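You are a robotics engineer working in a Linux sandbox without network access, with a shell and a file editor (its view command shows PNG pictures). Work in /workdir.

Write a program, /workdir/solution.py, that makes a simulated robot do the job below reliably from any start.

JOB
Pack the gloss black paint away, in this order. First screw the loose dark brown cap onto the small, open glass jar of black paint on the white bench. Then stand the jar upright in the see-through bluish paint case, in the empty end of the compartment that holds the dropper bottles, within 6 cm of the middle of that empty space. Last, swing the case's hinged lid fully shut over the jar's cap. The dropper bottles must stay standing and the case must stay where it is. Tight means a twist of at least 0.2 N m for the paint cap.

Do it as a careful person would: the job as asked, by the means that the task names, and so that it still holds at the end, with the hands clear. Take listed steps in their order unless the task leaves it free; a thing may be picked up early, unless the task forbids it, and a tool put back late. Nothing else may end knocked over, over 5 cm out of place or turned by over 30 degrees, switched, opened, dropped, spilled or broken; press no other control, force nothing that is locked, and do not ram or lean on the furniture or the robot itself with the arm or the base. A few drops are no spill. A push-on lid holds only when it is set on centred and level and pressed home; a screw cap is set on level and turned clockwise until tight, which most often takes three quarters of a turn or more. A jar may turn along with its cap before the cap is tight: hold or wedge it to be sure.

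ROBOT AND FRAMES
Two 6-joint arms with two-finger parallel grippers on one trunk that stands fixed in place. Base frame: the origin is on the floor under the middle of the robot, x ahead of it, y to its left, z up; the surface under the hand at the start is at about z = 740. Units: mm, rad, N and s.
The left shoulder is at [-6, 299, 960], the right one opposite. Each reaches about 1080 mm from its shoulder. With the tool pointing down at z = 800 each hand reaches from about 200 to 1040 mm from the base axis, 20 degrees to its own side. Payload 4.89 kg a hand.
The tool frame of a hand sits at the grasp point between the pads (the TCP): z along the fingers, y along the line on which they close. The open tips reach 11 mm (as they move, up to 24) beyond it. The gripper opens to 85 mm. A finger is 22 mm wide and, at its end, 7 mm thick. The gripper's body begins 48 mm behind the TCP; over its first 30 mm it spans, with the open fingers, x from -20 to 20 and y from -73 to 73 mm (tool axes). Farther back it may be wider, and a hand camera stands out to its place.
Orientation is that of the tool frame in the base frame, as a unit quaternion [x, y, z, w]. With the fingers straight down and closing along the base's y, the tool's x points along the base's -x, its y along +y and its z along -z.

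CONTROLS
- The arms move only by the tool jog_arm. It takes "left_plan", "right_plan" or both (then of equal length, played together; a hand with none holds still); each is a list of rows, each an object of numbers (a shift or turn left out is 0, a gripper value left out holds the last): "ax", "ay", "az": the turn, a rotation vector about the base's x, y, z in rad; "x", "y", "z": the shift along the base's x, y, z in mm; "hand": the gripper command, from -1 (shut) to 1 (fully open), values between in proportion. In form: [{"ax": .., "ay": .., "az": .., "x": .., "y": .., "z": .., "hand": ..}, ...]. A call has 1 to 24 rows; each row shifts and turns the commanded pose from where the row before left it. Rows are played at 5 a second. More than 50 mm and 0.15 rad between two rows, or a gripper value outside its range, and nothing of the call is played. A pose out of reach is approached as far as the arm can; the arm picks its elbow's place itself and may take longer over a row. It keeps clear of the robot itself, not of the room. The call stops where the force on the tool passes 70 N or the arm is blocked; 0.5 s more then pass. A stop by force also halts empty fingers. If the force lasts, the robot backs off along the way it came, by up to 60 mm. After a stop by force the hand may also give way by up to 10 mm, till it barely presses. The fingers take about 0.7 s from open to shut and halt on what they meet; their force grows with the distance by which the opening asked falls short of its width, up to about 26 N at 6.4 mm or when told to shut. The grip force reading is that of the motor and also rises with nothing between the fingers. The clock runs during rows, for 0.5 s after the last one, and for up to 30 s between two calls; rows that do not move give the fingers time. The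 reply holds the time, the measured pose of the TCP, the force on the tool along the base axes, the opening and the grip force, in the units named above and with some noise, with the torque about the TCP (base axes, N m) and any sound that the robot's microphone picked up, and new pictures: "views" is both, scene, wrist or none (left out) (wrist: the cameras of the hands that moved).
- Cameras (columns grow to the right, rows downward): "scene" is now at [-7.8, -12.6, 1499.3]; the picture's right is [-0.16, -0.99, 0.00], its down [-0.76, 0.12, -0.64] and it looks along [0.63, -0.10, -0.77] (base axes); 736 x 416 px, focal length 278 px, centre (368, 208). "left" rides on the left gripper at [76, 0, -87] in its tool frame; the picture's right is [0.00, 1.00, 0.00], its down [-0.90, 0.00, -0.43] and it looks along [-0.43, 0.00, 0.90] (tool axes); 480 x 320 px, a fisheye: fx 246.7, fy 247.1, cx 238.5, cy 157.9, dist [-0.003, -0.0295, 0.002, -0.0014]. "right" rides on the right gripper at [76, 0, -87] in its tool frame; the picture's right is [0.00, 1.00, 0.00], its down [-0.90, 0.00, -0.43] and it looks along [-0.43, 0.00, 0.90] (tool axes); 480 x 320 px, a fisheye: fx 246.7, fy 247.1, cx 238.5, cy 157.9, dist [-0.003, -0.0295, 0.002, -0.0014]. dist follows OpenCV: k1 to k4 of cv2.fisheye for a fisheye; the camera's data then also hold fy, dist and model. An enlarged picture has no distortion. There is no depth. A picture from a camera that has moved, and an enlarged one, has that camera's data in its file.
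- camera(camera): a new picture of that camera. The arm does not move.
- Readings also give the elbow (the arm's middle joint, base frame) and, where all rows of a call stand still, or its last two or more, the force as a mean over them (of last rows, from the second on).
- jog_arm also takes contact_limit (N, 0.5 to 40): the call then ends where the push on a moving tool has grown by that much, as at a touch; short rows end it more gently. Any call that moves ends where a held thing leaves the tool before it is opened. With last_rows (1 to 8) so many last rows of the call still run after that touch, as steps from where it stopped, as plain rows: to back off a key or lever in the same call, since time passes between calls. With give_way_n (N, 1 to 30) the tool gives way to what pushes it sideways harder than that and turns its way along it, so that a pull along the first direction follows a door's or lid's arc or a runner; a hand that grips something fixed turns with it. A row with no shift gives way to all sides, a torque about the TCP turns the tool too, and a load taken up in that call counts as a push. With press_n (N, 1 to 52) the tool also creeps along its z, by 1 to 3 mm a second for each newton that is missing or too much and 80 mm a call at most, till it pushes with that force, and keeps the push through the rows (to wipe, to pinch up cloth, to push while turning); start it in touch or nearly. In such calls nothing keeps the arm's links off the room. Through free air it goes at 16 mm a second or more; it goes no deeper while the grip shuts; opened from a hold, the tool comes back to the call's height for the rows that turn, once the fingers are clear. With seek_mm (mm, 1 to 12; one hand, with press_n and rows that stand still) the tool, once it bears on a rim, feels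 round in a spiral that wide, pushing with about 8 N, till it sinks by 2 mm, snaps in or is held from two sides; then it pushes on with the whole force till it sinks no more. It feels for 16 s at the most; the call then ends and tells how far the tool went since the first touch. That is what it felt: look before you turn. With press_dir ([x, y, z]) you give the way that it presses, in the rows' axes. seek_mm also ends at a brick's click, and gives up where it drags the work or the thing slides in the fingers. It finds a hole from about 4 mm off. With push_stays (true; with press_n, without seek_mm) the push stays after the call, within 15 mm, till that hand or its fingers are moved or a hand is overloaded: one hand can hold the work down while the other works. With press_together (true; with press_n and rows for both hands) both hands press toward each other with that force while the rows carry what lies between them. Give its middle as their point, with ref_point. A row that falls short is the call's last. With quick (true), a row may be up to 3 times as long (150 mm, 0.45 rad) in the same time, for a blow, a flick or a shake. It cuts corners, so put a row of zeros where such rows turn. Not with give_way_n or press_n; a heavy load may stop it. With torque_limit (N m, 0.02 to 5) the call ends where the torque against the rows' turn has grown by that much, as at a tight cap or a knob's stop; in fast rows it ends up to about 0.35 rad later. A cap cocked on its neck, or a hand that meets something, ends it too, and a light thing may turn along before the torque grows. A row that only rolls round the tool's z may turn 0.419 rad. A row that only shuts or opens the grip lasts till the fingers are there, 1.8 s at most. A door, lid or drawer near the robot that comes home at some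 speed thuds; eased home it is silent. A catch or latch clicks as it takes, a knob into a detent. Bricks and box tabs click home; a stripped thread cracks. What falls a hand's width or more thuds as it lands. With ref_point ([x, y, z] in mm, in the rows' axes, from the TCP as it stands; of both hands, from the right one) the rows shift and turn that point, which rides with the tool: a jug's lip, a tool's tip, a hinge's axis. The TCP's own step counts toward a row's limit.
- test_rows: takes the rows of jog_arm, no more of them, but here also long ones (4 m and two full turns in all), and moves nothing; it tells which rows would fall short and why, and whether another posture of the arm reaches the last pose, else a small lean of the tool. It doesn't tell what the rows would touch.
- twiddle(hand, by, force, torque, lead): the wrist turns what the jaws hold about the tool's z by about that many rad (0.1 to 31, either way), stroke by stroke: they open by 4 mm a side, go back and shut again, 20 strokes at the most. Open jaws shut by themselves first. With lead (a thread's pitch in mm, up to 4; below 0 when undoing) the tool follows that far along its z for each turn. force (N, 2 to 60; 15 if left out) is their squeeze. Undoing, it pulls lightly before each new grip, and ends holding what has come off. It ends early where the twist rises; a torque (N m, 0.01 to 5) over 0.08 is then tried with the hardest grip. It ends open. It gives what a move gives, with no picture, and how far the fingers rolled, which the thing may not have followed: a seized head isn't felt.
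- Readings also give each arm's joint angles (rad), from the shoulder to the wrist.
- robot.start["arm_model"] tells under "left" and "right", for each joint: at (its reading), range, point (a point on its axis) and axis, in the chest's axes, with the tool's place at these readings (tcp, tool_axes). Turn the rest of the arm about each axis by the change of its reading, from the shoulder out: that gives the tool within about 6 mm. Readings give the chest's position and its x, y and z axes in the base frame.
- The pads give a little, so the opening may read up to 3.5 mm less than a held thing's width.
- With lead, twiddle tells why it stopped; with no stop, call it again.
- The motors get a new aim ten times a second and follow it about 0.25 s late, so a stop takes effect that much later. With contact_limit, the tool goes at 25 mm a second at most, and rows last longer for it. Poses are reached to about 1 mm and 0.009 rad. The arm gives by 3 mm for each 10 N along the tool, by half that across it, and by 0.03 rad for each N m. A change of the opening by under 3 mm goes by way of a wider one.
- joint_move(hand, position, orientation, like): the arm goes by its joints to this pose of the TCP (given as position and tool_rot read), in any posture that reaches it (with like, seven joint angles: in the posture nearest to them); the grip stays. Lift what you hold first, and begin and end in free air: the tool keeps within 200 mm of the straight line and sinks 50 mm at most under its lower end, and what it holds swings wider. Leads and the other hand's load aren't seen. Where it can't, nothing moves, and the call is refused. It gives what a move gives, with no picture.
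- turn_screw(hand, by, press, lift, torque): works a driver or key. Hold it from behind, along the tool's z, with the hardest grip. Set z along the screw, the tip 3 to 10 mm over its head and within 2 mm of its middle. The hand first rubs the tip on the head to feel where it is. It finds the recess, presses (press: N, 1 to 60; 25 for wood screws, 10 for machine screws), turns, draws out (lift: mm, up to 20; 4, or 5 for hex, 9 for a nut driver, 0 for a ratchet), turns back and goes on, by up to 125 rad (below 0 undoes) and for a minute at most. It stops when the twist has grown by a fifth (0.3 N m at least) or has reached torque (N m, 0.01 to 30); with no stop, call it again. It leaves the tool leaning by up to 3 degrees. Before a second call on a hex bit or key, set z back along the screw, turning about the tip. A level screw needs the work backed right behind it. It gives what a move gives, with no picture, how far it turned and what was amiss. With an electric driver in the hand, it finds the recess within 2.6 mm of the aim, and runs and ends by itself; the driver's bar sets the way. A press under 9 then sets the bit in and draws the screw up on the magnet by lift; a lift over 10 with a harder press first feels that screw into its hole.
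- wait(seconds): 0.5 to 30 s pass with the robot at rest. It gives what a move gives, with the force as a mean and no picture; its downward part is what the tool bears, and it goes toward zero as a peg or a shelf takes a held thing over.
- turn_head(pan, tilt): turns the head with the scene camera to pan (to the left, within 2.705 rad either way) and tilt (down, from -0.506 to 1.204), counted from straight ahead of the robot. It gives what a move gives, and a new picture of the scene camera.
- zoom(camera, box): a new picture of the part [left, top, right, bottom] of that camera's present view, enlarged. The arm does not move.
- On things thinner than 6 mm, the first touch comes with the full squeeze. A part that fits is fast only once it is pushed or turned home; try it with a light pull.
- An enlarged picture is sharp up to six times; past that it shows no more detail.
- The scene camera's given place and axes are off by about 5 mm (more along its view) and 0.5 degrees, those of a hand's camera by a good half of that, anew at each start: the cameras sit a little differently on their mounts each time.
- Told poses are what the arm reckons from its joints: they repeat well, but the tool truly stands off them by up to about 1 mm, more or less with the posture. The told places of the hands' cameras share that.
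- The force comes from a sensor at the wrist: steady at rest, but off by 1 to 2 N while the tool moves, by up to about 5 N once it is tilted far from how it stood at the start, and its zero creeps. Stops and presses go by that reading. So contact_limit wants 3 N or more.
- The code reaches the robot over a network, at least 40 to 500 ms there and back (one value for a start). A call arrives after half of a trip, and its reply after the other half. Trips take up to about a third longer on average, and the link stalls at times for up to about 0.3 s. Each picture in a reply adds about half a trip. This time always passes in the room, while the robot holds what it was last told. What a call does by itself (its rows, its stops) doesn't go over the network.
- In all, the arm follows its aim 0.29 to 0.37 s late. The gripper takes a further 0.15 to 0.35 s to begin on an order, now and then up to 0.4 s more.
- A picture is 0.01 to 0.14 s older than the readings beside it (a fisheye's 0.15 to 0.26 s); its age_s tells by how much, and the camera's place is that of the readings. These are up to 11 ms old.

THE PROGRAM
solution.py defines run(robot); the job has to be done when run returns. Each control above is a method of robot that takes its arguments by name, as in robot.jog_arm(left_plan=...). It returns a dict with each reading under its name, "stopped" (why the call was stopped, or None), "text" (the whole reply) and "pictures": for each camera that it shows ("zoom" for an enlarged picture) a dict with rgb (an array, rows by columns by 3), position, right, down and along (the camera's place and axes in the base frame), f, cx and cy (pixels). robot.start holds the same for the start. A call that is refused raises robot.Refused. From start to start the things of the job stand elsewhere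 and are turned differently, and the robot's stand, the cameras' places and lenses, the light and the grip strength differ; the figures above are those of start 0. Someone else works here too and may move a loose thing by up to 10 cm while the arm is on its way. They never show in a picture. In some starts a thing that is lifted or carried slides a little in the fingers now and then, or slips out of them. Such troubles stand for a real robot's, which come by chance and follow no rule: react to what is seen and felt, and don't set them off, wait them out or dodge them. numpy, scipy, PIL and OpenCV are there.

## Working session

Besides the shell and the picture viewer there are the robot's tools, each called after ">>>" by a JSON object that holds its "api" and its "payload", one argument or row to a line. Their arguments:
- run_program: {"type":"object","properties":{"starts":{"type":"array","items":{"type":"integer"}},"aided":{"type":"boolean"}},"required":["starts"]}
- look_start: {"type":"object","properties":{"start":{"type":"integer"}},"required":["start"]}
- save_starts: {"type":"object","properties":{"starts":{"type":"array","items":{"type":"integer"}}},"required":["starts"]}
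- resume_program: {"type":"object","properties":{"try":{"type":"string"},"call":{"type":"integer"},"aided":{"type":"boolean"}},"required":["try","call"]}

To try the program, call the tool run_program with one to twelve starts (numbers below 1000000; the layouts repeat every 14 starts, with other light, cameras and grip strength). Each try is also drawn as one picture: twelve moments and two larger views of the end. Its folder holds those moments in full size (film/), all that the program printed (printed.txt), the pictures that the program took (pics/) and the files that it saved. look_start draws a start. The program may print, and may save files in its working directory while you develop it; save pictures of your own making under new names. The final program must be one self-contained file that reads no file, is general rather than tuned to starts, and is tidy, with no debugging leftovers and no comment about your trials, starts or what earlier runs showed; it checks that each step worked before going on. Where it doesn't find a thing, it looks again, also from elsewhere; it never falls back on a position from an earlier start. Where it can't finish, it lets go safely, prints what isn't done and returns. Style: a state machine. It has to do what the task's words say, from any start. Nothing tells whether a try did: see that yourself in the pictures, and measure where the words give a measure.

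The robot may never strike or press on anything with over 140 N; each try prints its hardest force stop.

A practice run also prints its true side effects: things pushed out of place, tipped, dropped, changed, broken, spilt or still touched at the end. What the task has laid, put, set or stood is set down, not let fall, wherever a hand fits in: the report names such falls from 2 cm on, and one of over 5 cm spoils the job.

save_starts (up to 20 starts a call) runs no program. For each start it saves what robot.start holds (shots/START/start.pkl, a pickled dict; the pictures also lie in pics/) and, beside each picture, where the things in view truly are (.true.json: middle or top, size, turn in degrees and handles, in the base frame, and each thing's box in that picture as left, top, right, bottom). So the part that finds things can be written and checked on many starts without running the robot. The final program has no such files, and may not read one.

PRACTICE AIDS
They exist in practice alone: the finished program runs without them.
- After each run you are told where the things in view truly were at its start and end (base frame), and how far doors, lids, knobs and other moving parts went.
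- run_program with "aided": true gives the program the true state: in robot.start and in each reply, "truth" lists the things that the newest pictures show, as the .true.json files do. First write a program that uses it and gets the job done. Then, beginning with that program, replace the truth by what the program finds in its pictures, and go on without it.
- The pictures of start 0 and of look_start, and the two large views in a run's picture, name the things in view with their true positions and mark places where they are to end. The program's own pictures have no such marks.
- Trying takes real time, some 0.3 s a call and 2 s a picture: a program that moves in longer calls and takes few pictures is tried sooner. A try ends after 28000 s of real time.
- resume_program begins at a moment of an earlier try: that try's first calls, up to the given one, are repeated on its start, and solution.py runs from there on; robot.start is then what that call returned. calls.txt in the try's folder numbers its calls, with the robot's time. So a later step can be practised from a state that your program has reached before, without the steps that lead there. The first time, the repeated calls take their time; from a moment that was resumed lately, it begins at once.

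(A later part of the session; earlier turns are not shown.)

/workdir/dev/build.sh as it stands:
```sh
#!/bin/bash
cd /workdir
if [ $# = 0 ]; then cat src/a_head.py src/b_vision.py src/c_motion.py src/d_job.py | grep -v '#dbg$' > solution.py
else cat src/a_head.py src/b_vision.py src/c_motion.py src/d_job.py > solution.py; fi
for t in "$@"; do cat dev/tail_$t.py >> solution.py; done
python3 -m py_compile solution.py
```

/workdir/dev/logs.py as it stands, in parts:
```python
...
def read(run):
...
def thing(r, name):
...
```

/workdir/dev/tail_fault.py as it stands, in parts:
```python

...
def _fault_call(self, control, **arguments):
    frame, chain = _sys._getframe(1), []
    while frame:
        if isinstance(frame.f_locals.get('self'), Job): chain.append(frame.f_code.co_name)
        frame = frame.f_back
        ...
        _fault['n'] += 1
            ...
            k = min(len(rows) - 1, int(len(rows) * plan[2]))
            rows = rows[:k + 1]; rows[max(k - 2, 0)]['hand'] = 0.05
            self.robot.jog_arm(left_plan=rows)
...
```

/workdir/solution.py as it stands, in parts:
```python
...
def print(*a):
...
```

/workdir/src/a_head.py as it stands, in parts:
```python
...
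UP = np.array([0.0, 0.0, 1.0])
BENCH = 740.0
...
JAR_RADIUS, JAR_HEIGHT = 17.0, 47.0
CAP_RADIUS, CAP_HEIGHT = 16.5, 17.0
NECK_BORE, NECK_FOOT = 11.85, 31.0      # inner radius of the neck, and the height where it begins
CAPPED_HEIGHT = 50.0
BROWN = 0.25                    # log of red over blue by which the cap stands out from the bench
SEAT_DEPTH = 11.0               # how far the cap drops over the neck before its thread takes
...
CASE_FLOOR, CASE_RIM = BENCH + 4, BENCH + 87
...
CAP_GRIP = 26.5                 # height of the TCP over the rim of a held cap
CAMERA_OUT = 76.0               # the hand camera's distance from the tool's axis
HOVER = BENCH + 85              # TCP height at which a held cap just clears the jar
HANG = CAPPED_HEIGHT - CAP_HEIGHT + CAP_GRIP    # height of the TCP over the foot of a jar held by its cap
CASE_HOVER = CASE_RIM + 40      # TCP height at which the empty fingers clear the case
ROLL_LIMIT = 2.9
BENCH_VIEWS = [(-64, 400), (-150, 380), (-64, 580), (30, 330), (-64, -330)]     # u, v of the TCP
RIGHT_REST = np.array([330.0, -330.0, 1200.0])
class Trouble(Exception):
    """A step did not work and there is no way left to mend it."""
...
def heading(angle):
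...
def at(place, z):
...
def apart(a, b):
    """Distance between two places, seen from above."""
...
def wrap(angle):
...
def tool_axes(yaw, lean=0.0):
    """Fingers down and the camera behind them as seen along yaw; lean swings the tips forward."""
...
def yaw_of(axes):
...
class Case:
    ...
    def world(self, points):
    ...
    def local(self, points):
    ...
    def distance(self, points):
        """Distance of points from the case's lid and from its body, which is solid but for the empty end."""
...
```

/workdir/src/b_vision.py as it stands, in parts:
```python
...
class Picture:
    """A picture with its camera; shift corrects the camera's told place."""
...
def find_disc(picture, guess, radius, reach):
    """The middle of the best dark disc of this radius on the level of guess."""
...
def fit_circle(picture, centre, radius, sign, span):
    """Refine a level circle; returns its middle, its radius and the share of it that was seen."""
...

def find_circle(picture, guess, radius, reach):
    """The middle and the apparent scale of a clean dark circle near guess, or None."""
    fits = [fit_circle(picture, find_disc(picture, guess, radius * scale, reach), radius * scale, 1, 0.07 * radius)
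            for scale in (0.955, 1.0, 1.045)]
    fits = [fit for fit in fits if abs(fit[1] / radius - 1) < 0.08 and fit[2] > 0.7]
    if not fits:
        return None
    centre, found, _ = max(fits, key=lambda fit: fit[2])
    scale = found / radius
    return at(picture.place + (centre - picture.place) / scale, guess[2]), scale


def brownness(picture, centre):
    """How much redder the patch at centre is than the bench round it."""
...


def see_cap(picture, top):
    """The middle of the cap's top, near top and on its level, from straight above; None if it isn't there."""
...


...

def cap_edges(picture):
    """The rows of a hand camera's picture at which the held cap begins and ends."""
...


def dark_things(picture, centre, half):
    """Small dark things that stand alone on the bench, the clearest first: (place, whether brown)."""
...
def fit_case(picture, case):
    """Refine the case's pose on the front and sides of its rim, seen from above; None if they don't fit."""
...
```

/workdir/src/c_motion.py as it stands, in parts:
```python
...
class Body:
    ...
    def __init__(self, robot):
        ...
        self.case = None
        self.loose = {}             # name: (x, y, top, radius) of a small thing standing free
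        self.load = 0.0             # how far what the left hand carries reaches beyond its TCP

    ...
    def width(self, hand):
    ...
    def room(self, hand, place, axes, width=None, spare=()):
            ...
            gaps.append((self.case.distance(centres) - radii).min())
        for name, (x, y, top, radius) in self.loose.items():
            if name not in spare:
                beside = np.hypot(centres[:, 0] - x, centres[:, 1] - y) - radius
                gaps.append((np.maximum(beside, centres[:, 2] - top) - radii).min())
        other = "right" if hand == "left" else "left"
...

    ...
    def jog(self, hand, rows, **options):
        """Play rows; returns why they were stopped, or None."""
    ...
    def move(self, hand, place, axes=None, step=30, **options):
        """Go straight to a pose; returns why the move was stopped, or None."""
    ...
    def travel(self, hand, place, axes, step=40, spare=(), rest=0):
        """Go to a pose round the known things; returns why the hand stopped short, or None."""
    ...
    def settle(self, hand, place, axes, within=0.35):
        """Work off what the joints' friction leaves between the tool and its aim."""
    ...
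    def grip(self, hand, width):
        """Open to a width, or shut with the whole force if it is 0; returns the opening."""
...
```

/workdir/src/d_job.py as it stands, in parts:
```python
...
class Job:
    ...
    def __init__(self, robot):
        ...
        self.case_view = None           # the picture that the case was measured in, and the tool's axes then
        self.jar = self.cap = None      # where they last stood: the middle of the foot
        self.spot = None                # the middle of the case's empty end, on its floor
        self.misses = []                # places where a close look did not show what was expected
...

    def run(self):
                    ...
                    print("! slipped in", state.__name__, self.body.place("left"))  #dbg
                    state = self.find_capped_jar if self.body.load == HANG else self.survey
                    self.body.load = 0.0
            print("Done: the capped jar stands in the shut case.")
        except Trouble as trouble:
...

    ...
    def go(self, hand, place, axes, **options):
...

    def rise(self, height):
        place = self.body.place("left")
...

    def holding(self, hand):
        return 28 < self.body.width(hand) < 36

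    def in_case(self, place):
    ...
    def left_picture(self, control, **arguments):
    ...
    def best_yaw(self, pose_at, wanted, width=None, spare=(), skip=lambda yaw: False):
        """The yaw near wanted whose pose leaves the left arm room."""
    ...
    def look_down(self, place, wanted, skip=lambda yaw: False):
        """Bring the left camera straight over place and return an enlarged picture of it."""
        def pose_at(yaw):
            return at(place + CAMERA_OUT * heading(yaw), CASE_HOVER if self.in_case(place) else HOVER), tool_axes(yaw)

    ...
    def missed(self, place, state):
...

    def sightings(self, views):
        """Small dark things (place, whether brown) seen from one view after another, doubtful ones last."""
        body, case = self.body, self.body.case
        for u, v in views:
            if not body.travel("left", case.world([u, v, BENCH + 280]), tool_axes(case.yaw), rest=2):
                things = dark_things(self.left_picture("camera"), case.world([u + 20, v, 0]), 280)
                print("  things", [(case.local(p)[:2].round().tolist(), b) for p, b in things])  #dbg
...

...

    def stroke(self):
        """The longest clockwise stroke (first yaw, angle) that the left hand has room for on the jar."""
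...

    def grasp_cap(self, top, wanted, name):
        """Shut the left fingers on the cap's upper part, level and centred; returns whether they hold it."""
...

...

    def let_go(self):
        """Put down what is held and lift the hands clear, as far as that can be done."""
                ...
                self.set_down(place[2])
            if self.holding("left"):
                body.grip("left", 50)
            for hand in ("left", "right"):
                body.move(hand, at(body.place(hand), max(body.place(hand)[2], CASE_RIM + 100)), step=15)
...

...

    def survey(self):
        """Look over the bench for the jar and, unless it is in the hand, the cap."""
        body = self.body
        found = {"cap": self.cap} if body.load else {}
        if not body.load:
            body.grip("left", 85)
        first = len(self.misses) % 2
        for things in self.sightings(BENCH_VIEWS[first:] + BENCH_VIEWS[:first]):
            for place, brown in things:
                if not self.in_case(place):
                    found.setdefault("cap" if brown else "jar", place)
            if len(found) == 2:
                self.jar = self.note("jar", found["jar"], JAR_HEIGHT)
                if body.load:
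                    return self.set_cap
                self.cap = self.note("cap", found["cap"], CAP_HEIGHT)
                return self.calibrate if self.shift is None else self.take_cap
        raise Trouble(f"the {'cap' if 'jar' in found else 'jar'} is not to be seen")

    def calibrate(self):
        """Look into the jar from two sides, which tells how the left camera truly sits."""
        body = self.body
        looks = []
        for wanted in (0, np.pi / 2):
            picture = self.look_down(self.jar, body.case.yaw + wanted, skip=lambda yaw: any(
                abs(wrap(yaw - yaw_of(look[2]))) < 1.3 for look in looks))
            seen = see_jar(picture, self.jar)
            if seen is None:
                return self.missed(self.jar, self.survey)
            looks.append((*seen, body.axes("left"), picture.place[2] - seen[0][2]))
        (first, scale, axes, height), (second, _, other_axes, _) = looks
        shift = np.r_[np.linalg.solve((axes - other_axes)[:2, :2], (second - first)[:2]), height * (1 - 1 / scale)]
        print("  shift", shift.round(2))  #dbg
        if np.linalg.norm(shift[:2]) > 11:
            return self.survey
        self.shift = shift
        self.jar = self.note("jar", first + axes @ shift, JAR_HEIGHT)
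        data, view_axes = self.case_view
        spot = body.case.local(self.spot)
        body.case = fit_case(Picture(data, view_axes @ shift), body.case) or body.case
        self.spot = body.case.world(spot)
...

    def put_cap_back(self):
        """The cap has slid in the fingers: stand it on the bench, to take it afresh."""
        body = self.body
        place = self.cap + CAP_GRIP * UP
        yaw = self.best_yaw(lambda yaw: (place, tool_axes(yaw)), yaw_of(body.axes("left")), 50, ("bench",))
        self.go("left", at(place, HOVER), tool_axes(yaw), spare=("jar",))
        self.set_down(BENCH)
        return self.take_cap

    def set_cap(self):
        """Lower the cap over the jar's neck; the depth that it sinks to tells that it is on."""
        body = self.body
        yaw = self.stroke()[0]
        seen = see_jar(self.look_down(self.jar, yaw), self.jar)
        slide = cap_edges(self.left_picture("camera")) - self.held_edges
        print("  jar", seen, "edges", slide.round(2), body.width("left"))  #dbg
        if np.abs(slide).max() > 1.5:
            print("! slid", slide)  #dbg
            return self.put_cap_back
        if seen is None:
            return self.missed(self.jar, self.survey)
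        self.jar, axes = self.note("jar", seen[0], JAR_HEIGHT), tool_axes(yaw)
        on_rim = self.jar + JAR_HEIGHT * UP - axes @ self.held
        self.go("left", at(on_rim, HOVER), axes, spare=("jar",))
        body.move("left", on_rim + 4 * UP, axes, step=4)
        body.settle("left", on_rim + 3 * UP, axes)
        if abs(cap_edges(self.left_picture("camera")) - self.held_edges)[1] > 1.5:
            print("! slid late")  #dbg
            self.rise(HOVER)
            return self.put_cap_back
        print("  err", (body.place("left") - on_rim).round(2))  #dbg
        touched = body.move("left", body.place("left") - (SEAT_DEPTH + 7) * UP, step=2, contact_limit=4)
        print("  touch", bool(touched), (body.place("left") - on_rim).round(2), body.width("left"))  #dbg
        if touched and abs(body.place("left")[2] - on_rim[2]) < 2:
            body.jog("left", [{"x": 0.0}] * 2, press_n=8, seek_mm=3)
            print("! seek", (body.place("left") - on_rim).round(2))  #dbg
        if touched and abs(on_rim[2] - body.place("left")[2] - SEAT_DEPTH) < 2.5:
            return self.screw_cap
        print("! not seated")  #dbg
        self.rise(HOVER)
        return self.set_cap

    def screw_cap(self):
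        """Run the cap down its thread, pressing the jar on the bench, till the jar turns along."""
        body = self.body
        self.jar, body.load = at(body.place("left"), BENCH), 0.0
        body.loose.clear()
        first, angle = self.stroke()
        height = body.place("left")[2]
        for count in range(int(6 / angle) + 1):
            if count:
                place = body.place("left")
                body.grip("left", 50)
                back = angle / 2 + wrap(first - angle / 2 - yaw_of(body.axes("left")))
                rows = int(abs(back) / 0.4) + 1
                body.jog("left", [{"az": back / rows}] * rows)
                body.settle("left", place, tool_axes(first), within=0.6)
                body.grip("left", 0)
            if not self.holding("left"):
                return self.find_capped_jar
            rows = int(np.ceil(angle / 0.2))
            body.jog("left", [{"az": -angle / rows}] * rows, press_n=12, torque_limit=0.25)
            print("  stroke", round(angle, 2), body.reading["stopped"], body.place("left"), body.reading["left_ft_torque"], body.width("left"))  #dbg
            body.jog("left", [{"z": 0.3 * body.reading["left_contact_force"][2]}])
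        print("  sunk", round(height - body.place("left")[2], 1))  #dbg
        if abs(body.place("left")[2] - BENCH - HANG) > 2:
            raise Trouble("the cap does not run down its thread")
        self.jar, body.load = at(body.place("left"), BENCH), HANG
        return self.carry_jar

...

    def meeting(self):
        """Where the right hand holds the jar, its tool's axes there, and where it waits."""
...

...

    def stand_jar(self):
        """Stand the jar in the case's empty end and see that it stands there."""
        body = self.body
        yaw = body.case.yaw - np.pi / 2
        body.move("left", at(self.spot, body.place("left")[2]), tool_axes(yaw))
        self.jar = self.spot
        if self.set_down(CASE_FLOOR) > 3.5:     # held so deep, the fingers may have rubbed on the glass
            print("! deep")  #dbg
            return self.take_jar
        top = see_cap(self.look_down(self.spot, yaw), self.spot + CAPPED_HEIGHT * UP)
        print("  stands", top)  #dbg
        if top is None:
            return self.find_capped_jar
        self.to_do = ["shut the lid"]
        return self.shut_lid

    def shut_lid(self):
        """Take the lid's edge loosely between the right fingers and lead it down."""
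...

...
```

```bash
cd /workdir; cp -r src dev/src_v15; python3 - <<'E'
import re
def sub(path, old, new):
    s=open(path).read(); assert s.count(old)==1,(path,old,s.count(old)); open(path,'w').write(s.replace(old,new))
def between(path, a, b, new):
    s=open(path).read(); i=s.index(a); j=s.index(b,i); open(path,'w').write(s[:i]+new+s[j:])
V='src/b_vision.py'; J='src/d_job.py'; H='src/a_head.py'
between(V,'def find_circle','def brownness','''def find_circle(picture, guess, radius, reach):
    """The middle of a clean, dark, level circle near guess, or None; its apparent size tells its height."""
    fits = [fit_circle(picture, find_disc(picture, guess, radius * scale, reach), radius * scale, 1, 0.07 * radius)
            for scale in (0.955, 1.0, 1.045)]
    fits = [fit for fit in fits if abs(fit[1] / radius - 1) < 0.08 and fit[2] > 0.7]
    if not fits:
        return None
    centre, found, _ = max(fits, key=lambda fit: fit[2])
    return picture.place + (centre - picture.place) * radius / found


''')
between(V,'def see_cap','def cap_edges','''def see_cap(picture, place):
    """The middle of the cap's top from straight above, be it on the jar or on the floor at place; or None."""
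    for height in (JAR_HEIGHT + CAP_HEIGHT, CAPPED_HEIGHT, CAP_HEIGHT):
        top = find_circle(picture, place + height * UP, CAP_RADIUS - 0.2, 22)
        if top is not None and top[2] > place[2] + 8 and brownness(picture, top) > BROWN:
            return top
    return None


def see_jar(picture, place):
    """The middle of the foot of the open jar's neck from straight above, or None."""
    neck = find_circle(picture, place + NECK_FOOT * UP, NECK_BORE, 22)
    return neck if neck is not None and brownness(picture, neck) < BROWN else None


''')
sub(H,"BENCH_VIEWS = [(-64, 400), (-150, 380), (-64, 580), (30, 330), (-64, -330)]     # u, v of the TCP",
      "VIEWS = [(-64, 400), (-150, 380), (-20, 170), (-64, 580), (30, 330), (-64, -330)]   # u, v of the TCP")
sub(J,'''                    state = self.find_capped_jar if self.body.load == HANG else self.survey
                    self.body.load = 0.0
''','''                    state, self.body.load = self.survey, 0.0
''')
sub(J,"        self.jar = self.cap = None      # where they last stood: the middle of the foot\n","        self.jar = self.cap = None      # where they last stood: the spot of the floor under their middle\n")
between(J,'    def rise(self','    def holding','''    def rise(self, height=None):
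        """Lift the left hand straight up; by default just clear of what stands under it."""
        place = self.body.place("left")
        height = height or self.hover(place)
        if place[2] < height - 1:
            self.body.move("left", at(place, height), step=15)

    def hover(self, place):
        return CASE_HOVER if self.in_case(place) else HOVER

''')
sub(J,"at(place + CAMERA_OUT * heading(yaw), CASE_HOVER if self.in_case(place) else HOVER)","at(place + CAMERA_OUT * heading(yaw), self.hover(place))")
between(J,'    def sightings','    def stroke','''    def sightings(self):
        """Small dark things (place, whether brown) seen from one view after another, doubtful ones last."""
        body, case = self.body, self.body.case
        first = len(self.misses) % 3
        for u, v in VIEWS[first:] + VIEWS[:first]:
            if not body.travel("left", case.world([u, v, BENCH + 280]), tool_axes(case.yaw), rest=2):
                things = dark_things(self.left_picture("camera"), case.world([u + 20, v, 0]), 280)
                print("  things", [(case.local(p)[:2].round().tolist(), b) for p, b in things])  #dbg
                things = [thing for thing in things if case.distance(thing[0]) > 6]
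                yield sorted(things, key=lambda thing: sum(apart(thing[0], miss) < 20 for miss in self.misses))

    def note(self, name, place):
        """Keep the arms clear of the jar or the cap at this place; returns the spot under it."""
        floor = at(place, CASE_FLOOR if self.in_case(place) else BENCH)
        self.body.loose[name] = floor + (JAR_HEIGHT if name == "jar" else CAP_HEIGHT) * UP
        return floor

''')
between(J,'    def grasp_cap','    def let_go','''    def working_yaw(self):
        return self.body.case.yaw - np.pi / 2 if self.in_case(self.jar) else self.stroke()[0]

    def release(self):
        """Open the left fingers and lift them off."""
        self.body.load = 0.0
        self.body.grip("left", 50)
        self.rise()

    def set_down(self, floor):
        """Lower the load till it stands and let go; returns how far it had slid up in the fingers."""
        body = self.body
        place = at(body.place("left"), floor + body.load)
        if not body.move("left", place + 12 * UP, step=5, contact_limit=5):
            body.move("left", place - 12 * UP, step=3, contact_limit=4)
        slide = place[2] - body.place("left")[2]
        print("  down", body.place("left"), round(slide, 1))  #dbg
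        self.release()
        return slide

''')
sub(J,'''            if self.holding("left"):
                body.grip("left", 50)
            for hand''','''            if self.holding("left"):
                self.release()
            for hand''')
between(J,'    def survey','    def put_cap_back','''    def survey(self):
        """Look over the bench for what is missing: the jar if the cap is in the hand, else the cap."""
        body = self.body
        wanted = {"cap", "jar"} if self.shift is None else {"jar"} if body.load else {"cap"}
        self.rise()
        if not body.load:
            body.grip("left", 85)
        self.go("right", RIGHT_REST, tool_axes(0))
        found = {}
        for things in self.sightings():
            for place, brown in things:
                found.setdefault("cap" if brown else "jar", place)
            if wanted <= found.keys():
                break
        else:
            raise Trouble(f"the {' and the '.join(sorted(wanted - found.keys()))} can't be seen")
        if "jar" in wanted:
            self.jar = self.note("jar", found["jar"])
        if "cap" in wanted:
            self.cap = self.note("cap", found["cap"])
        return self.calibrate if self.shift is None else self.set_cap if body.load else self.take_cap

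    def calibrate(self):
        """Look into the jar from two sides, which tells how the left camera truly sits."""
        body = self.body
        looks = []
        for wanted in (0, np.pi / 2):
            picture = self.look_down(self.jar, body.case.yaw + wanted, skip=lambda yaw: any(
                abs(wrap(yaw - yaw_of(axes))) < 1.3 for _, axes in looks))
            neck = see_jar(picture, self.jar)
            if neck is None:
                return self.missed(self.jar, self.survey)
            looks.append((neck, body.axes("left")))
        (neck, axes), (other_neck, other_axes) = looks
        shift = np.r_[np.linalg.solve((axes - other_axes)[:2, :2], (other_neck - neck)[:2]),
                      neck[2] - BENCH - NECK_FOOT]
        print("  shift", shift.round(2))  #dbg
        if np.linalg.norm(shift[:2]) > 11:
            return self.survey
        self.shift = shift
        self.jar = self.note("jar", neck + axes @ shift)
        data, view_axes = self.case_view
        spot = body.case.local(self.spot)
        body.case = fit_case(Picture(data, view_axes @ shift), body.case) or body.case
        self.spot = body.case.world(spot)
        print("  jar", self.jar.round(2), "case", body.case.origin.round(1), round(body.case.yaw, 3))  #dbg
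        return self.take_cap

    def take_cap(self):
        """Take the cap by its upper part, be it loose or on the jar, and note how it sits in the fingers."""
        body = self.body
        top = see_cap(self.look_down(self.cap, self.working_yaw()), self.cap)
        print("  cap", top)  #dbg
        if top is None:
            return self.missed(self.cap, self.survey)
        self.cap = self.note("cap", top)
        on_jar = abs(top[2] - self.cap[2] - CAPPED_HEIGHT) < 7
        if on_jar:
            self.jar = self.cap
            body.loose.clear()
        elif abs(top[2] - self.cap[2] - CAP_HEIGHT) < 3:
            top = self.cap + CAP_HEIGHT * UP
        place = top + (CAP_GRIP - CAP_HEIGHT) * UP
        axes = tool_axes(self.best_yaw(lambda yaw: (place, tool_axes(yaw)), self.working_yaw(), 50, ("cap", "bench")))
        body.grip("left", 50)
        self.go("left", at(place, self.hover(place)), axes, spare=("cap", "jar"))
        if not body.move("left", place, axes, step=5, contact_limit=5):
            body.settle("left", place, axes)
            body.grip("left", 0)
        print("  at", body.place("left"), body.width("left"))  #dbg
        if not self.holding("left"):
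            self.release()
            return self.survey
        body.loose.pop("cap", None)
        self.held = axes.T @ (top - CAP_HEIGHT * UP - body.place("left")) * [1, 0, 1]
        self.held_edges = cap_edges(self.left_picture("camera"))
        if on_jar:
            return self.carry_jar if self.in_case(top) else self.screw_cap
        body.load = CAP_GRIP
        self.rise()
        return self.set_cap

    def retake_cap(self):
        """The cap is on the jar but does not sit in the fingers as it should: let go, to take it afresh."""
        self.cap = self.jar
        self.release()
        return self.take_cap

''')
between(J,'    def put_cap_back','    def screw_cap','''    def put_cap_back(self):
        """The loose cap does not sit in the fingers as it should: set it down, to take it afresh."""
        body = self.body
        self.rise()
        place = self.cap + CAP_GRIP * UP
        yaw = self.best_yaw(lambda yaw: (place, tool_axes(yaw)), yaw_of(body.axes("left")), 50, ("bench",))
        self.go("left", at(place, self.hover(place)), tool_axes(yaw), spare=("jar",))
        self.set_down(self.cap[2])
        return self.take_cap

    def set_cap(self):
        """Lower the cap over the jar's neck; the depth that it sinks to tells that it is on."""
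        body = self.body
        yaw = self.stroke()[0]
        neck = see_jar(self.look_down(self.jar, yaw), self.jar)
        slide = cap_edges(self.left_picture("camera")) - self.held_edges
        print("  jar", neck, "edges", slide.round(2), body.width("left"))  #dbg
        if np.abs(slide).max() > 1.5:
            print("! slid", slide)  #dbg
            return self.put_cap_back
        if neck is None:
            return self.missed(self.jar, self.survey)
        self.jar, axes = self.note("jar", neck), tool_axes(yaw)
        on_rim = self.jar + JAR_HEIGHT * UP - axes @ self.held
        self.go("left", at(on_rim, HOVER), axes, spare=("jar",))
        body.move("left", on_rim + 4 * UP, axes, step=4)
        body.settle("left", on_rim + 3 * UP, axes)
        if abs(cap_edges(self.left_picture("camera")) - self.held_edges)[1] > 1.5:
            print("! slid late")  #dbg
            return self.put_cap_back
        print("  err", (body.place("left") - on_rim).round(2))  #dbg
        touched = body.move("left", body.place("left") - (SEAT_DEPTH + 15) * UP, step=2, contact_limit=4)
        print("  touch", bool(touched), (body.place("left") - on_rim).round(2), body.width("left"))  #dbg
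        if touched and abs(body.place("left")[2] - on_rim[2]) < 2:
            body.jog("left", [{"x": 0.0}] * 2, press_n=8, seek_mm=3)
            print("! seek", (body.place("left") - on_rim).round(2))  #dbg
        depth = on_rim[2] - body.place("left")[2]
        if not touched or depth < SEAT_DEPTH - 2.5:
            print("! not seated")  #dbg
            return self.put_cap_back
        return self.screw_cap if depth < SEAT_DEPTH + 2 else self.retake_cap

''')
between(J,'    def screw_cap','    def meeting','''    def screw_cap(self):
        """Run the cap down its thread, pressing the jar on the bench, till the jar turns along."""
        body = self.body
        self.jar, body.load = at(body.place("left"), BENCH), 0.0
        body.loose.clear()
        first, angle = self.stroke()
        height = body.place("left")[2]  #dbg
        for _ in range(int(6 / angle) + 1):
            place = body.place("left")
            back = angle / 2 + wrap(first - angle / 2 - yaw_of(body.axes("left")))
            if abs(back) > 0.05:
                body.grip("left", 50)
                rows = int(abs(back) / 0.4) + 1
                body.jog("left", [{"az": back / rows}] * rows)
                body.settle("left", place, tool_axes(first), within=0.6)
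                body.grip("left", 0)
            if not self.holding("left"):
                return self.retake_cap
            rows = int(np.ceil(angle / 0.2))
            body.jog("left", [{"az": -angle / rows}] * rows, press_n=12, torque_limit=0.25)
            print("  stroke", round(angle, 2), body.reading["stopped"], body.place("left"), body.reading["left_ft_torque"], body.width("left"))  #dbg
            body.jog("left", [{"z": 0.3 * body.reading["left_contact_force"][2]}])
        print("  sunk", round(height - body.place("left")[2], 1), body.place("left")[2])  #dbg
        self.jar = at(body.place("left"), BENCH)
        return self.carry_jar if abs(body.place("left")[2] - BENCH - HANG) < 2.3 else self.retake_cap

''')
sub(J,'''        body, case = self.body, self.body.case
        place, hold, waiting = self.meeting()
''','''        body, case = self.body, self.body.case
        body.load = HANG
        place, hold, waiting = self.meeting()
''')
between(J,'    def stand_jar','    def shut_lid','''    def stand_jar(self):
        """Stand the jar in the case's empty end and see that it stands there."""
        body = self.body
        self.jar = self.cap = self.spot
        body.move("left", at(self.spot, body.place("left")[2]), tool_axes(self.working_yaw()))
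        if self.set_down(CASE_FLOOR) > 3.5:     # held so deep, the fingers may have rubbed on the glass
            print("! deep")  #dbg
            return self.take_cap
        top = see_cap(self.look_down(self.spot, self.working_yaw()), self.spot)
        print("  stands", top)  #dbg
        if top is None or abs(top[2] - CASE_FLOOR - CAPPED_HEIGHT) > 7:
            return self.survey
        self.to_do = ["shut the lid"]
        return self.shut_lid

''')
C='src/c_motion.py'
sub(C,"        self.loose = {}             # name: (x, y, top, radius) of a small thing standing free","        self.loose = {}             # the middle of the top of the jar and of the cap, while they stand free")
sub(C,'''        for name, (x, y, top, radius) in self.loose.items():
            if name not in spare:
                beside = np.hypot(centres[:, 0] - x, centres[:, 1] - y) - radius
''','''        for name, (x, y, top) in self.loose.items():
            if name not in spare:
                beside = np.hypot(centres[:, 0] - x, centres[:, 1] - y) - JAR_RADIUS
''')
E
dev/build.sh log; python3 -m pyflakes solution.py 2>/dev/null; grep -h "sunk" -B1 runs/01[345]*/dbg.txt | grep -o "79[0-9]\.[0-9]*\]\|80[0-9]\.[0-9]*\]" | sort | uniq -c
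```

```text
      1 797.6]
      1 797.9]
      1 798.2]
      3 798.7]
      3 798.8]
      2 798.9]
      1 799.4]
      2 799.5]
      2 799.6]
      1 799.7]
      1 799.8]
      1 799.9]
      1 800.2]
      1 800.4]
      1 800.7]
```

```bash
cd /workdir; python3 - <<'E'
p='src/d_job.py'; s=open(p).read()
s=s.replace('''        return self.carry_jar if abs(body.place("left")[2] - BENCH - HANG) < 2.3 else self.retake_cap''','''        return self.carry_jar if -3.3 < body.place("left")[2] - BENCH - HANG < 2 else self.retake_cap''')
open(p,'w').write(s)
p='dev/tail_fault.py'; s=open(p).read()
s=s.replace("rows = rows[:k + 1]; rows[max(k - 2, 0)]['hand'] = 0.05","rows[k]['hand'] = 0.05")
s+='''
FAULTS = {375.8: ('set_cap', 1, 0.1), 442.6: ('rise', 1, 0.3), 390.6: ('set_cap', 2, 0.1), 512.3: ('carry_jar', 2, 0.2),
          386.7: ('carry_jar', 4, 0.1), 151.5: ('stand_jar', 1, 0.1), 150.1: ('carry_jar', 3, 0.3), 351.0: ('set_cap', 1, 0.3), 360.5: ('set_cap', 3, 0.1)}
'''
open(p,'w').write(s)
E
dev/build.sh log fault
```

```text
(no output)
```

>>> {"api": "run_program", "payload": {
  "starts": [0,3,4,6,7,8,9,10,1],
  "aided": true
}}

```text
start 0: the program ran to its end; ended at 194 s after 99 calls; force stops 0; side effects: none; picture: runs/016_start0/film.png
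truly, at the start (base frame, mm): paint jar middle [785.0, 10.0, 763.0], turned -99.0 degrees; paint case top [560.0, -156.0, 744.0], turned 135.0 degrees; paint case lid middle [634.0, -231.0, 948.0], turned to 100.0 degrees (shut 0.0, open 100.0)
truly, at the end (base frame, mm): paint jar middle [653.0, -63.0, 767.0], turned 161.0 degrees; paint case top [560.0, -156.0, 744.0], turned 135.0 degrees; paint case lid middle [531.0, -128.0, 826.0], turned to -0.0 degrees (shut 0.0, open 100.0); dropper bottle middle [501.0, -118.0, 784.0], turned 135.0 degrees; dropper bottle middle [539.0, -80.0, 784.0], turned 135.0 degrees; dropper bottle middle [482.0, -137.0, 784.0], turned 135.0 degrees; paint case middle [534.0, -131.0, 784.0], turned 135.0 degrees; dropper bottle middle [558.0, -61.0, 784.0], turned 135.0 degrees; dropper bottle middle [463.0, -156.0, 784.0], turned 135.0 degrees; dropper bottle middle [520.0, -137.0, 784.0], turned 135.0 degrees; dropper bottle middle [558.0, -99.0, 784.0], turned 135.0 degrees; dropper bottle middle [501.0, -156.0, 784.0], turned 135.0 degrees; dropper bottle middle [577.0, -80.0, 784.0], turned 135.0 degrees; dropper bottle middle [482.0, -175.0, 784.0], turned 135.0 degrees; dropper bottle middle [558.0, -137.0, 784.0], turned 135.0 degrees; dropper bottle middle [539.0, -156.0, 784.0], turned 135.0 degrees
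truly, parts that move: paint case lid turns from 0 (shut) to 100 (open) degrees: 100 at the start, -0 to 100 on the way, -0 at the end; airbrush trigger slides from 0 (shut) to 4 (open) mm: -0 at the start, -0 to -0 on the way, -0 at the end; compressor switch turns from -14 (shut) to 14 (open) degrees: -14 at the start, -14 to -14 on the way, -14 at the end
! fault at ('set_cap', 1, 0.1) 375.8
! slipped in set_cap [839.4  64.6 825.4]
! seek [  1.83   3.44 -11.3 ]
Done: the capped jar stands in the shut case.

start 3: the program ran to its end; ended at 221 s after 99 calls; force stops 0; side effects: none; picture: runs/016_start3/film.png
truly, at the start (base frame, mm): paint jar middle [692.0, 81.0, 763.0], turned 130.0 degrees; paint case top [560.0, -156.0, 744.0], turned 135.0 degrees; paint case lid middle [634.0, -231.0, 948.0], turned to 100.0 degrees (shut 0.0, open 100.0)
truly, at the end (base frame, mm): paint jar middle [657.0, -65.0, 767.0], turned 29.0 degrees; paint case lid middle [531.0, -128.0, 826.0], turned to -0.0 degrees (shut 0.0, open 100.0); dropper bottle middle [501.0, -118.0, 784.0], turned 135.0 degrees; dropper bottle middle [482.0, -137.0, 784.0], turned 135.0 degrees; dropper bottle middle [539.0, -80.0, 784.0], turned 135.0 degrees; paint case middle [534.0, -131.0, 784.0], turned 135.0 degrees; dropper bottle middle [463.0, -156.0, 784.0], turned 135.0 degrees; dropper bottle middle [520.0, -137.0, 784.0], turned 135.0 degrees; dropper bottle middle [558.0, -61.0, 784.0], turned 135.0 degrees; dropper bottle middle [501.0, -156.0, 784.0], turned 135.0 degrees; dropper bottle middle [558.0, -99.0, 784.0], turned 135.0 degrees; dropper bottle middle [482.0, -175.0, 784.0], turned 135.0 degrees; dropper bottle middle [577.0, -80.0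, 784.0], turned 135.0 degrees; dropper bottle middle [539.0, -156.0, 784.0], turned 135.0 degrees; dropper bottle middle [558.0, -137.0, 784.0], turned 135.0 degrees; dropper bottle middle [577.0, -118.0, 784.0], turned 135.0 degrees
truly, parts that move: paint case lid turns from 0 (shut) to 100 (open) degrees: 100 at the start, -0 to 100 on the way, -0 at the end; airbrush trigger slides from 0 (shut) to 4 (open) mm: -0 at the start, -0 to -0 on the way, -0 at the end; pressure knob turns from 0 (shut) to 240 (open) degrees: 120 at the start, 120 to 120 on the way, 120 at the end
! fault at ('rise', 1, 0.3) 442.6
! slipped in take_cap [891.  182.7 824.6]
! seek [ -0.57   3.33 -11.3 ]
Done: the capped jar stands in the shut case.

start 4: the program ran to its end; ended at 190 s after 106 calls; force stops 0; side effects: none; picture: runs/016_start4/film.png
truly, at the start (base frame, mm): paint jar middle [380.0, 732.0, 763.0], turned 118.0 degrees; paint case lid middle [611.0, 235.0, 948.0], turned to 100.0 degrees (shut 0.0, open 100.0); dropper bottle middle [438.0, 301.0, 784.0], turned -180.0 degrees; dropper bottle middle [464.0, 301.0, 784.0], turned -180.0 degrees
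truly, at the end (base frame, mm): paint jar middle [508.0, 366.0, 767.0], turned 19.0 degrees; paint case top [506.0, 235.0, 744.0], turned 180.0 degrees; paint case lid middle [467.0, 235.0, 826.0], turned to -0.0 degrees (shut 0.0, open 100.0); dropper bottle middle [438.0, 221.0, 784.0], turned -180.0 degrees; dropper bottle middle [438.0, 274.0, 784.0], turned -180.0 degrees; dropper bottle middle [438.0, 194.0, 784.0], turned -180.0 degrees; paint case middle [471.0, 235.0, 784.0], turned 180.0 degrees; dropper bottle middle [438.0, 301.0, 784.0], turned -180.0 degrees; dropper bottle middle [438.0, 167.0, 784.0], turned -180.0 degrees; dropper bottle middle [464.0, 221.0, 784.0], turned -180.0 degrees; dropper bottle middle [464.0, 274.0, 784.0], turned -180.0 degrees; dropper bottle middle [464.0, 194.0, 784.0], turned -180.0 degrees; dropper bottle middle [464.0, 301.0, 784.0], turned -180.0 degrees; dropper bottle middle [464.0, 167.0, 784.0], turned -180.0 degrees; dropper bottle middle [491.0, 247.0, 784.0], turned -180.0 degrees; dropper bottle middle [491.0, 221.0, 784.0], turned -180.0 degrees
truly, parts that move: paint case lid turns from 0 (shut) to 100 (open) degrees: 100 at the start, -0 to 100 on the way, -0 at the end; airbrush trigger slides from 0 (shut) to 4 (open) mm: -0 at the start, -0 to -0 on the way, -0 at the end
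! fault at ('set_cap', 2, 0.1) 390.6
! slipped in set_cap [380.2 733.  824.4]
Done: the capped jar stands in the shut case.

start 6: the program ran to its end; ended at 210 s after 107 calls; force stops 0; side effects: none; picture: runs/016_start6/film.png
truly, at the start (base frame, mm): paint jar middle [448.0, 554.0, 763.0], turned 15.0 degrees; paint case top [456.0, 285.0, 744.0], turned 180.0 degrees; paint case lid middle [561.0, 285.0, 948.0], turned to 100.0 degrees (shut 0.0, open 100.0)
truly, at the end (base frame, mm): paint jar middle [458.0, 415.0, 767.0], turned -153.0 degrees; paint case top [456.0, 285.0, 744.0], turned 180.0 degrees; paint case lid middle [417.0, 285.0, 826.0], turned to -0.0 degrees (shut 0.0, open 100.0); dropper bottle middle [388.0, 244.0, 784.0], turned -180.0 degrees; dropper bottle middle [388.0, 217.0, 784.0], turned -180.0 degrees; dropper bottle middle [388.0, 271.0, 784.0], turned -180.0 degrees; dropper bottle middle [414.0, 244.0, 784.0], turned -180.0 degrees; dropper bottle middle [414.0, 217.0, 784.0], turned -180.0 degrees; dropper bottle middle [388.0, 163.0, 784.0], turned -180.0 degrees; dropper bottle middle [414.0, 271.0, 784.0], turned -180.0 degrees; dropper bottle middle [415.0, 190.0, 784.0], turned -180.0 degrees; paint case middle [421.0, 285.0, 784.0], turned 180.0 degrees; dropper bottle middle [388.0, 324.0, 784.0], turned -180.0 degrees; dropper bottle middle [388.0, 137.0, 784.0], turned -180.0 degrees; dropper bottle middle [415.0, 163.0, 784.0], turned -180.0 degrees; dropper bottle middle [441.0, 217.0, 784.0], turned -180.0 degrees
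truly, parts that move: paint case lid turns from 0 (shut) to 100 (open) degrees: 100 at the start, -0 to 100 on the way, -0 at the end; airbrush trigger slides from 0 (shut) to 4 (open) mm: -0 at the start, -0 to -0 on the way, -0 at the end; pressure knob turns from 0 (shut) to 240 (open) degrees: 120 at the start, 120 to 120 on the way, 120 at the end
! fault at ('carry_jar', 2, 0.2) 512.3
! slipped in carry_jar [445.1 561.7 817.3]
Done: the capped jar stands in the shut case.

start 7: the program ran to its end; ended at 152 s after 94 calls; force stops 0; side effects: gloss black tipped; gloss black was dropped, not set down; picture: runs/016_start7/film.png
truly, at the start (base frame, mm): paint jar middle [378.0, 614.0, 763.0], turned 149.0 degrees; paint case lid middle [561.0, 285.0, 948.0], turned to 100.0 degrees (shut 0.0, open 100.0)
truly, at the end (base frame, mm): paint jar middle [509.0, 503.0, 757.0], turned 96.0 degrees; paint case lid middle [561.0, 285.0, 948.0], turned to 100.0 degrees (shut 0.0, open 100.0); paint cap middle [527.0, 505.0, 757.0], turned -84.0 degrees; spare mixing cup middle [645.0, 585.0, 759.0], turned -50.0 degrees; paint stirrer middle [565.0, 654.0, 742.0], turned -92.0 degrees; spare mixing cup middle [690.0, 540.0, 759.0], turned -10.0 degrees; paint stirrer middle [601.0, 664.0, 742.0], turned -86.0 degrees; spare mixing cup middle [710.0, 620.0, 759.0], turned -90.0 degrees; dropper bottle middle [522.0, 351.0, 784.0], turned -180.0 degrees; dropper bottle middle [495.0, 351.0, 784.0], turned -180.0 degrees; art brush middle [590.0, 370.0, 745.0], turned -82.0 degrees; dropper bottle middle [468.0, 351.0, 784.0], turned -180.0 degrees; waste jar middle [790.0, 500.0, 786.0], turned -100.0 degrees; dropper bottle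 middle [522.0, 324.0, 784.0], turned -180.0 degrees; dropper bottle middle [441.0, 351.0, 784.0], turned -180.0 degrees; dropper bottle middle [495.0, 324.0, 784.0], turned -180.0 degrees
truly, parts that move: paint case lid turns from 0 (shut) to 100 (open) degrees: 100 at the start, 100 to 100 on the way, 100 at the end; airbrush trigger slides from 0 (shut) to 4 (open) mm: -0 at the start, -0 to -0 on the way, -0 at the end; pressure knob turns from 0 (shut) to 240 (open) degrees: 120 at the start, 120 to 120 on the way, 120 at the end
! fault at ('carry_jar', 4, 0.1) 386.7
! slipped in carry_jar [443.2 417.9 934. ]
Not done: screw the cap on tight, stand the jar in the case, shut the lid (step survey keeps failing).

start 8: the program ran to its end; ended at 224 s after 114 calls; force stops 0; side effects: none; picture: runs/016_start8/film.png
truly, at the start (base frame, mm): paint jar middle [407.0, 756.0, 763.0], turned -73.0 degrees; paint case lid middle [611.0, 235.0, 948.0], turned to 100.0 degrees (shut 0.0, open 100.0); dropper bottle middle [491.0, 60.0, 784.0], turned -180.0 degrees; dropper bottle middle [438.0, 60.0, 784.0], turned -180.0 degrees; dropper bottle middle [518.0, 60.0, 784.0], turned -180.0 degrees; dropper bottle middle [491.0, 87.0, 784.0], turned -180.0 degrees; dropper bottle middle [438.0, 87.0, 784.0], turned -180.0 degrees; dropper bottle middle [518.0, 87.0, 784.0], turned -180.0 degrees; dropper bottle middle [545.0, 60.0, 784.0], turned -180.0 degrees; dropper bottle middle [464.0, 114.0, 784.0], turned -180.0 degrees; dropper bottle middle [491.0, 114.0, 784.0], turned -180.0 degrees; dropper bottle middle [438.0, 114.0, 784.0], turned -180.0 degrees; dropper bottle middle [518.0, 114.0, 784.0], turned -180.0 degrees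; dropper bottle middle [572.0, 60.0, 784.0], turned -180.0 degrees; dropper bottle middle [545.0, 114.0, 784.0], turned -180.0 degrees; dropper bottle middle [464.0, 140.0, 784.0], turned -180.0 degrees
truly, at the end (base frame, mm): paint jar middle [508.0, 367.0, 767.0], turned 129.0 degrees; paint case top [506.0, 235.0, 744.0], turned 180.0 degrees; paint case lid middle [467.0, 235.0, 826.0], turned to -0.0 degrees (shut 0.0, open 100.0); dropper bottle middle [438.0, 221.0, 784.0], turned -180.0 degrees; dropper bottle middle [438.0, 274.0, 784.0], turned -180.0 degrees; dropper bottle middle [438.0, 194.0, 784.0], turned -180.0 degrees; paint case middle [471.0, 235.0, 784.0], turned 180.0 degrees; dropper bottle middle [437.0, 301.0, 784.0], turned -180.0 degrees; dropper bottle middle [464.0, 221.0, 784.0], turned -180.0 degrees; dropper bottle middle [438.0, 167.0, 784.0], turned -180.0 degrees; dropper bottle middle [464.0, 274.0, 784.0], turned -180.0 degrees; dropper bottle middle [464.0, 194.0, 784.0], turned -180.0 degrees; dropper bottle middle [464.0, 301.0, 784.0], turned -180.0 degrees; dropper bottle middle [464.0, 167.0, 784.0], turned -180.0 degrees; dropper bottle middle [491.0, 248.0, 784.0], turned -180.0 degrees; dropper bottle middle [491.0, 221.0, 784.0], turned -180.0 degrees
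truly, parts that move: paint case lid turns from 0 (shut) to 100 (open) degrees: 100 at the start, -0 to 100 on the way, -0 at the end; airbrush trigger slides from 0 (shut) to 4 (open) mm: -0 at the start, -0 to -0 on the way, -0 at the end; pressure knob turns from 0 (shut) to 240 (open) degrees: 120 at the start, 120 to 120 on the way, 120 at the end; compressor switch turns from -14 (shut) to 14 (open) degrees: -14 at the start, -14 to -14 on the way, -14 at the end
! seek [ -2.68  -1.81 -10.7 ]
! fault at ('stand_jar', 1, 0.1) 151.5
! slipped in stand_jar [508.3 367.4 934. ]
Done: the capped jar stands in the shut case.

start 9: the program ran to its end; ended at 222 s after 107 calls; force stops 0; side effects: none; picture: runs/016_start9/film.png
truly, at the start (base frame, mm): paint jar middle [409.0, 694.0, 763.0], turned 178.0 degrees; paint case lid middle [561.0, 285.0, 948.0], turned to 100.0 degrees (shut 0.0, open 100.0); dropper bottle middle [388.0, 110.0, 784.0], turned -180.0 degrees; dropper bottle middle [388.0, 137.0, 784.0], turned -180.0 degrees; dropper bottle middle [441.0, 110.0, 784.0], turned -180.0 degrees; dropper bottle middle [441.0, 137.0, 784.0], turned -180.0 degrees; dropper bottle middle [468.0, 110.0, 784.0], turned -180.0 degrees; dropper bottle middle [388.0, 163.0, 784.0], turned -180.0 degrees; dropper bottle middle [415.0, 163.0, 784.0], turned -180.0 degrees; dropper bottle middle [468.0, 137.0, 784.0], turned -180.0 degrees; dropper bottle middle [441.0, 163.0, 784.0], turned -180.0 degrees; dropper bottle middle [495.0, 110.0, 784.0], turned -180.0 degrees; dropper bottle middle [414.0, 190.0, 784.0], turned -180.0 degrees; dropper bottle middle [468.0, 163.0, 784.0], turned -180.0 degrees; dropper bottle middle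 [441.0, 190.0, 784.0], turned -180.0 degrees; dropper bottle middle [522.0, 110.0, 784.0], turned -180.0 degrees
truly, at the end (base frame, mm): paint jar middle [459.0, 419.0, 767.0], turned 60.0 degrees; paint case top [456.0, 285.0, 744.0], turned 180.0 degrees; paint case lid middle [417.0, 285.0, 826.0], turned to -0.0 degrees (shut 0.0, open 100.0); dropper bottle middle [388.0, 244.0, 784.0], turned -180.0 degrees; dropper bottle middle [388.0, 217.0, 784.0], turned -180.0 degrees; dropper bottle middle [388.0, 271.0, 784.0], turned -180.0 degrees; dropper bottle middle [414.0, 244.0, 784.0], turned -180.0 degrees; dropper bottle middle [414.0, 217.0, 784.0], turned -180.0 degrees; dropper bottle middle [388.0, 163.0, 784.0], turned -180.0 degrees; dropper bottle middle [414.0, 271.0, 784.0], turned -180.0 degrees; paint case middle [421.0, 285.0, 784.0], turned 180.0 degrees; dropper bottle middle [414.0, 190.0, 784.0], turned -180.0 degrees; dropper bottle middle [388.0, 324.0, 784.0], turned -180.0 degrees; dropper bottle middle [388.0, 137.0, 784.0], turned -180.0 degrees; dropper bottle middle [415.0, 163.0, 784.0], turned -180.0 degrees; dropper bottle middle [441.0, 217.0, 784.0], turned -180.0 degrees
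truly, parts that move: paint case lid turns from 0 (shut) to 100 (open) degrees: 100 at the start, -0 to 100 on the way, -0 at the end; airbrush trigger slides from 0 (shut) to 4 (open) mm: -0 at the start, -0 to -0 on the way, -0 at the end; pressure knob turns from 0 (shut) to 240 (open) degrees: 120 at the start, 120 to 120 on the way, 120 at the end
! seek [ -0.27  -2.76 -10.8 ]
! fault at ('carry_jar', 3, 0.3) 150.1
! slipped in carry_jar [444.  563.2 933.8]
Done: the capped jar stands in the shut case.

start 10: the program ran to its end; ended at 214 s after 99 calls; force stops 0; side effects: none; picture: runs/016_start10/film.png
truly, at the start (base frame, mm): paint jar middle [345.0, 822.0, 763.0], turned 75.0 degrees; paint case top [456.0, 285.0, 744.0], turned 180.0 degrees; paint case lid middle [561.0, 285.0, 948.0], turned to 100.0 degrees (shut 0.0, open 100.0); dropper bottle middle [388.0, 110.0, 784.0], turned -180.0 degrees; dropper bottle middle [441.0, 110.0, 784.0], turned -180.0 degrees; dropper bottle middle [388.0, 137.0, 784.0], turned -180.0 degrees; dropper bottle middle [468.0, 110.0, 784.0], turned -180.0 degrees; dropper bottle middle [441.0, 137.0, 784.0], turned -180.0 degrees; dropper bottle middle [495.0, 110.0, 784.0], turned -180.0 degrees; dropper bottle middle [468.0, 137.0, 784.0], turned -180.0 degrees; dropper bottle middle [388.0, 163.0, 784.0], turned -180.0 degrees; dropper bottle middle [415.0, 163.0, 784.0], turned -180.0 degrees; dropper bottle middle [441.0, 163.0, 784.0], turned -180.0 degrees
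truly, at the end (base frame, mm): paint jar middle [459.0, 418.0, 767.0], turned -23.0 degrees; paint case top [456.0, 285.0, 744.0], turned 180.0 degrees; paint case lid middle [417.0, 285.0, 826.0], turned to -0.0 degrees (shut 0.0, open 100.0); dropper bottle middle [388.0, 244.0, 784.0], turned -180.0 degrees; dropper bottle middle [388.0, 217.0, 784.0], turned -180.0 degrees; dropper bottle middle [388.0, 271.0, 784.0], turned -180.0 degrees; dropper bottle middle [414.0, 244.0, 784.0], turned -180.0 degrees; dropper bottle middle [414.0, 217.0, 784.0], turned -180.0 degrees; dropper bottle middle [388.0, 163.0, 784.0], turned -180.0 degrees; dropper bottle middle [414.0, 271.0, 784.0], turned -180.0 degrees; paint case middle [421.0, 285.0, 784.0], turned 180.0 degrees; dropper bottle middle [414.0, 190.0, 784.0], turned -180.0 degrees; dropper bottle middle [388.0, 324.0, 784.0], turned -180.0 degrees; dropper bottle middle [415.0, 163.0, 784.0], turned -180.0 degrees; dropper bottle middle [388.0, 137.0, 784.0], turned -180.0 degrees; dropper bottle middle [441.0, 217.0, 784.0], turned -180.0 degrees
truly, parts that move: paint case lid turns from 0 (shut) to 100 (open) degrees: 100 at the start, -0 to 100 on the way, -0 at the end; airbrush trigger slides from 0 (shut) to 4 (open) mm: -0 at the start, -0 to -0 on the way, -0 at the end
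! fault at ('set_cap', 1, 0.3) 351.0
! slipped in set_cap [345.3 898.7 824.6]
! seek [ -0.38  -3.17 -12.3 ]
Done: the capped jar stands in the shut case.

start 1: the program ran to its end; ended at 74 s after 46 calls; force stops 0; side effects: none; picture: runs/016_start1/film.png
truly, at the start (base frame, mm): paint jar middle [946.0, 215.0, 763.0], turned -148.0 degrees; paint case top [560.0, -156.0, 744.0], turned 135.0 degrees; paint case lid middle [634.0, -231.0, 948.0], turned to 100.0 degrees (shut 0.0, open 100.0); dropper bottle middle [501.0, -270.0, 784.0], turned 135.0 degrees; dropper bottle middle [482.0, -251.0, 784.0], turned 135.0 degrees; dropper bottle middle [520.0, -251.0, 784.0], turned 135.0 degrees; dropper bottle middle [501.0, -232.0, 784.0], turned 135.0 degrees; dropper bottle middle [463.0, -270.0, 784.0], turned 135.0 degrees; dropper bottle middle [520.0, -288.0, 784.0], turned 135.0 degrees; dropper bottle middle [539.0, -269.0, 784.0], turned 135.0 degrees; dropper bottle middle [463.0, -232.0, 784.0], turned 135.0 degrees; dropper bottle middle [482.0, -213.0, 784.0], turned 135.0 degrees; dropper bottle middle [539.0, -232.0, 784.0], turned 135.0 degrees; dropper bottle middle [520.0, -213.0, 784.0], turned 135.0 degrees; dropper bottle middle [444.0, -251.0, 784.0], turned 135.0 degrees; dropper bottle middle [558.0, -250.0, 784.0], turned 135.0 degrees
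truly, at the end (base frame, mm): paint jar middle [968.0, 194.0, 763.0], turned -171.0 degrees; paint case top [560.0, -156.0, 744.0], turned 135.0 degrees; paint case lid middle [634.0, -231.0, 948.0], turned to 100.0 degrees (shut 0.0, open 100.0); paint cap middle [968.0, 194.0, 784.0], turned -165.0 degrees; airbrush middle [1122.0, 139.0, 827.0], turned -121.0 degrees; airbrush holder middle [1115.0, 164.0, 791.0], turned -135.0 degrees; paint stirrer middle [898.0, 28.0, 742.0], turned -137.0 degrees; paint stirrer middle [930.0, 10.0, 742.0], turned -131.0 degrees; spare airbrush middle [1294.0, 236.0, 820.0], turned 117.0 degrees; spare mixing cup middle [905.0, -78.0, 759.0], turned -95.0 degrees; air hose middle [1118.0, -57.0, 763.0]; spare airbrush middle [1327.0, 203.0, 820.0], turned 117.0 degrees; spare mixing cup middle [976.0, -99.0, 759.0], turned -135.0 degrees; airbrush stand middle [1331.0, 138.0, 802.0], turned -135.0 degrees; spare airbrush middle [1363.0, 167.0, 820.0], turned 117.0 degrees; spare mixing cup middle [905.0, -141.0, 759.0], turned -55.0 degrees
truly, parts that move: paint case lid turns from 0 (shut) to 100 (open) degrees: 100 at the start, 100 to 100 on the way, 100 at the end; airbrush trigger slides from 0 (shut) to 4 (open) mm: -0 at the start, -0 to -0 on the way, -0 at the end; pressure knob turns from 0 (shut) to 240 (open) degrees: 120 at the start, 120 to 120 on the way, 120 at the end; compressor switch turns from -14 (shut) to 14 (open) degrees: -14 at the start, -14 to -14 on the way, -14 at the end
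! fault at ('set_cap', 3, 0.1) 360.5
! slipped in set_cap [945.1 215.2 815.3]
Not done: screw the cap on tight, stand the jar in the case, shut the lid (there is no room to turn the cap).
```

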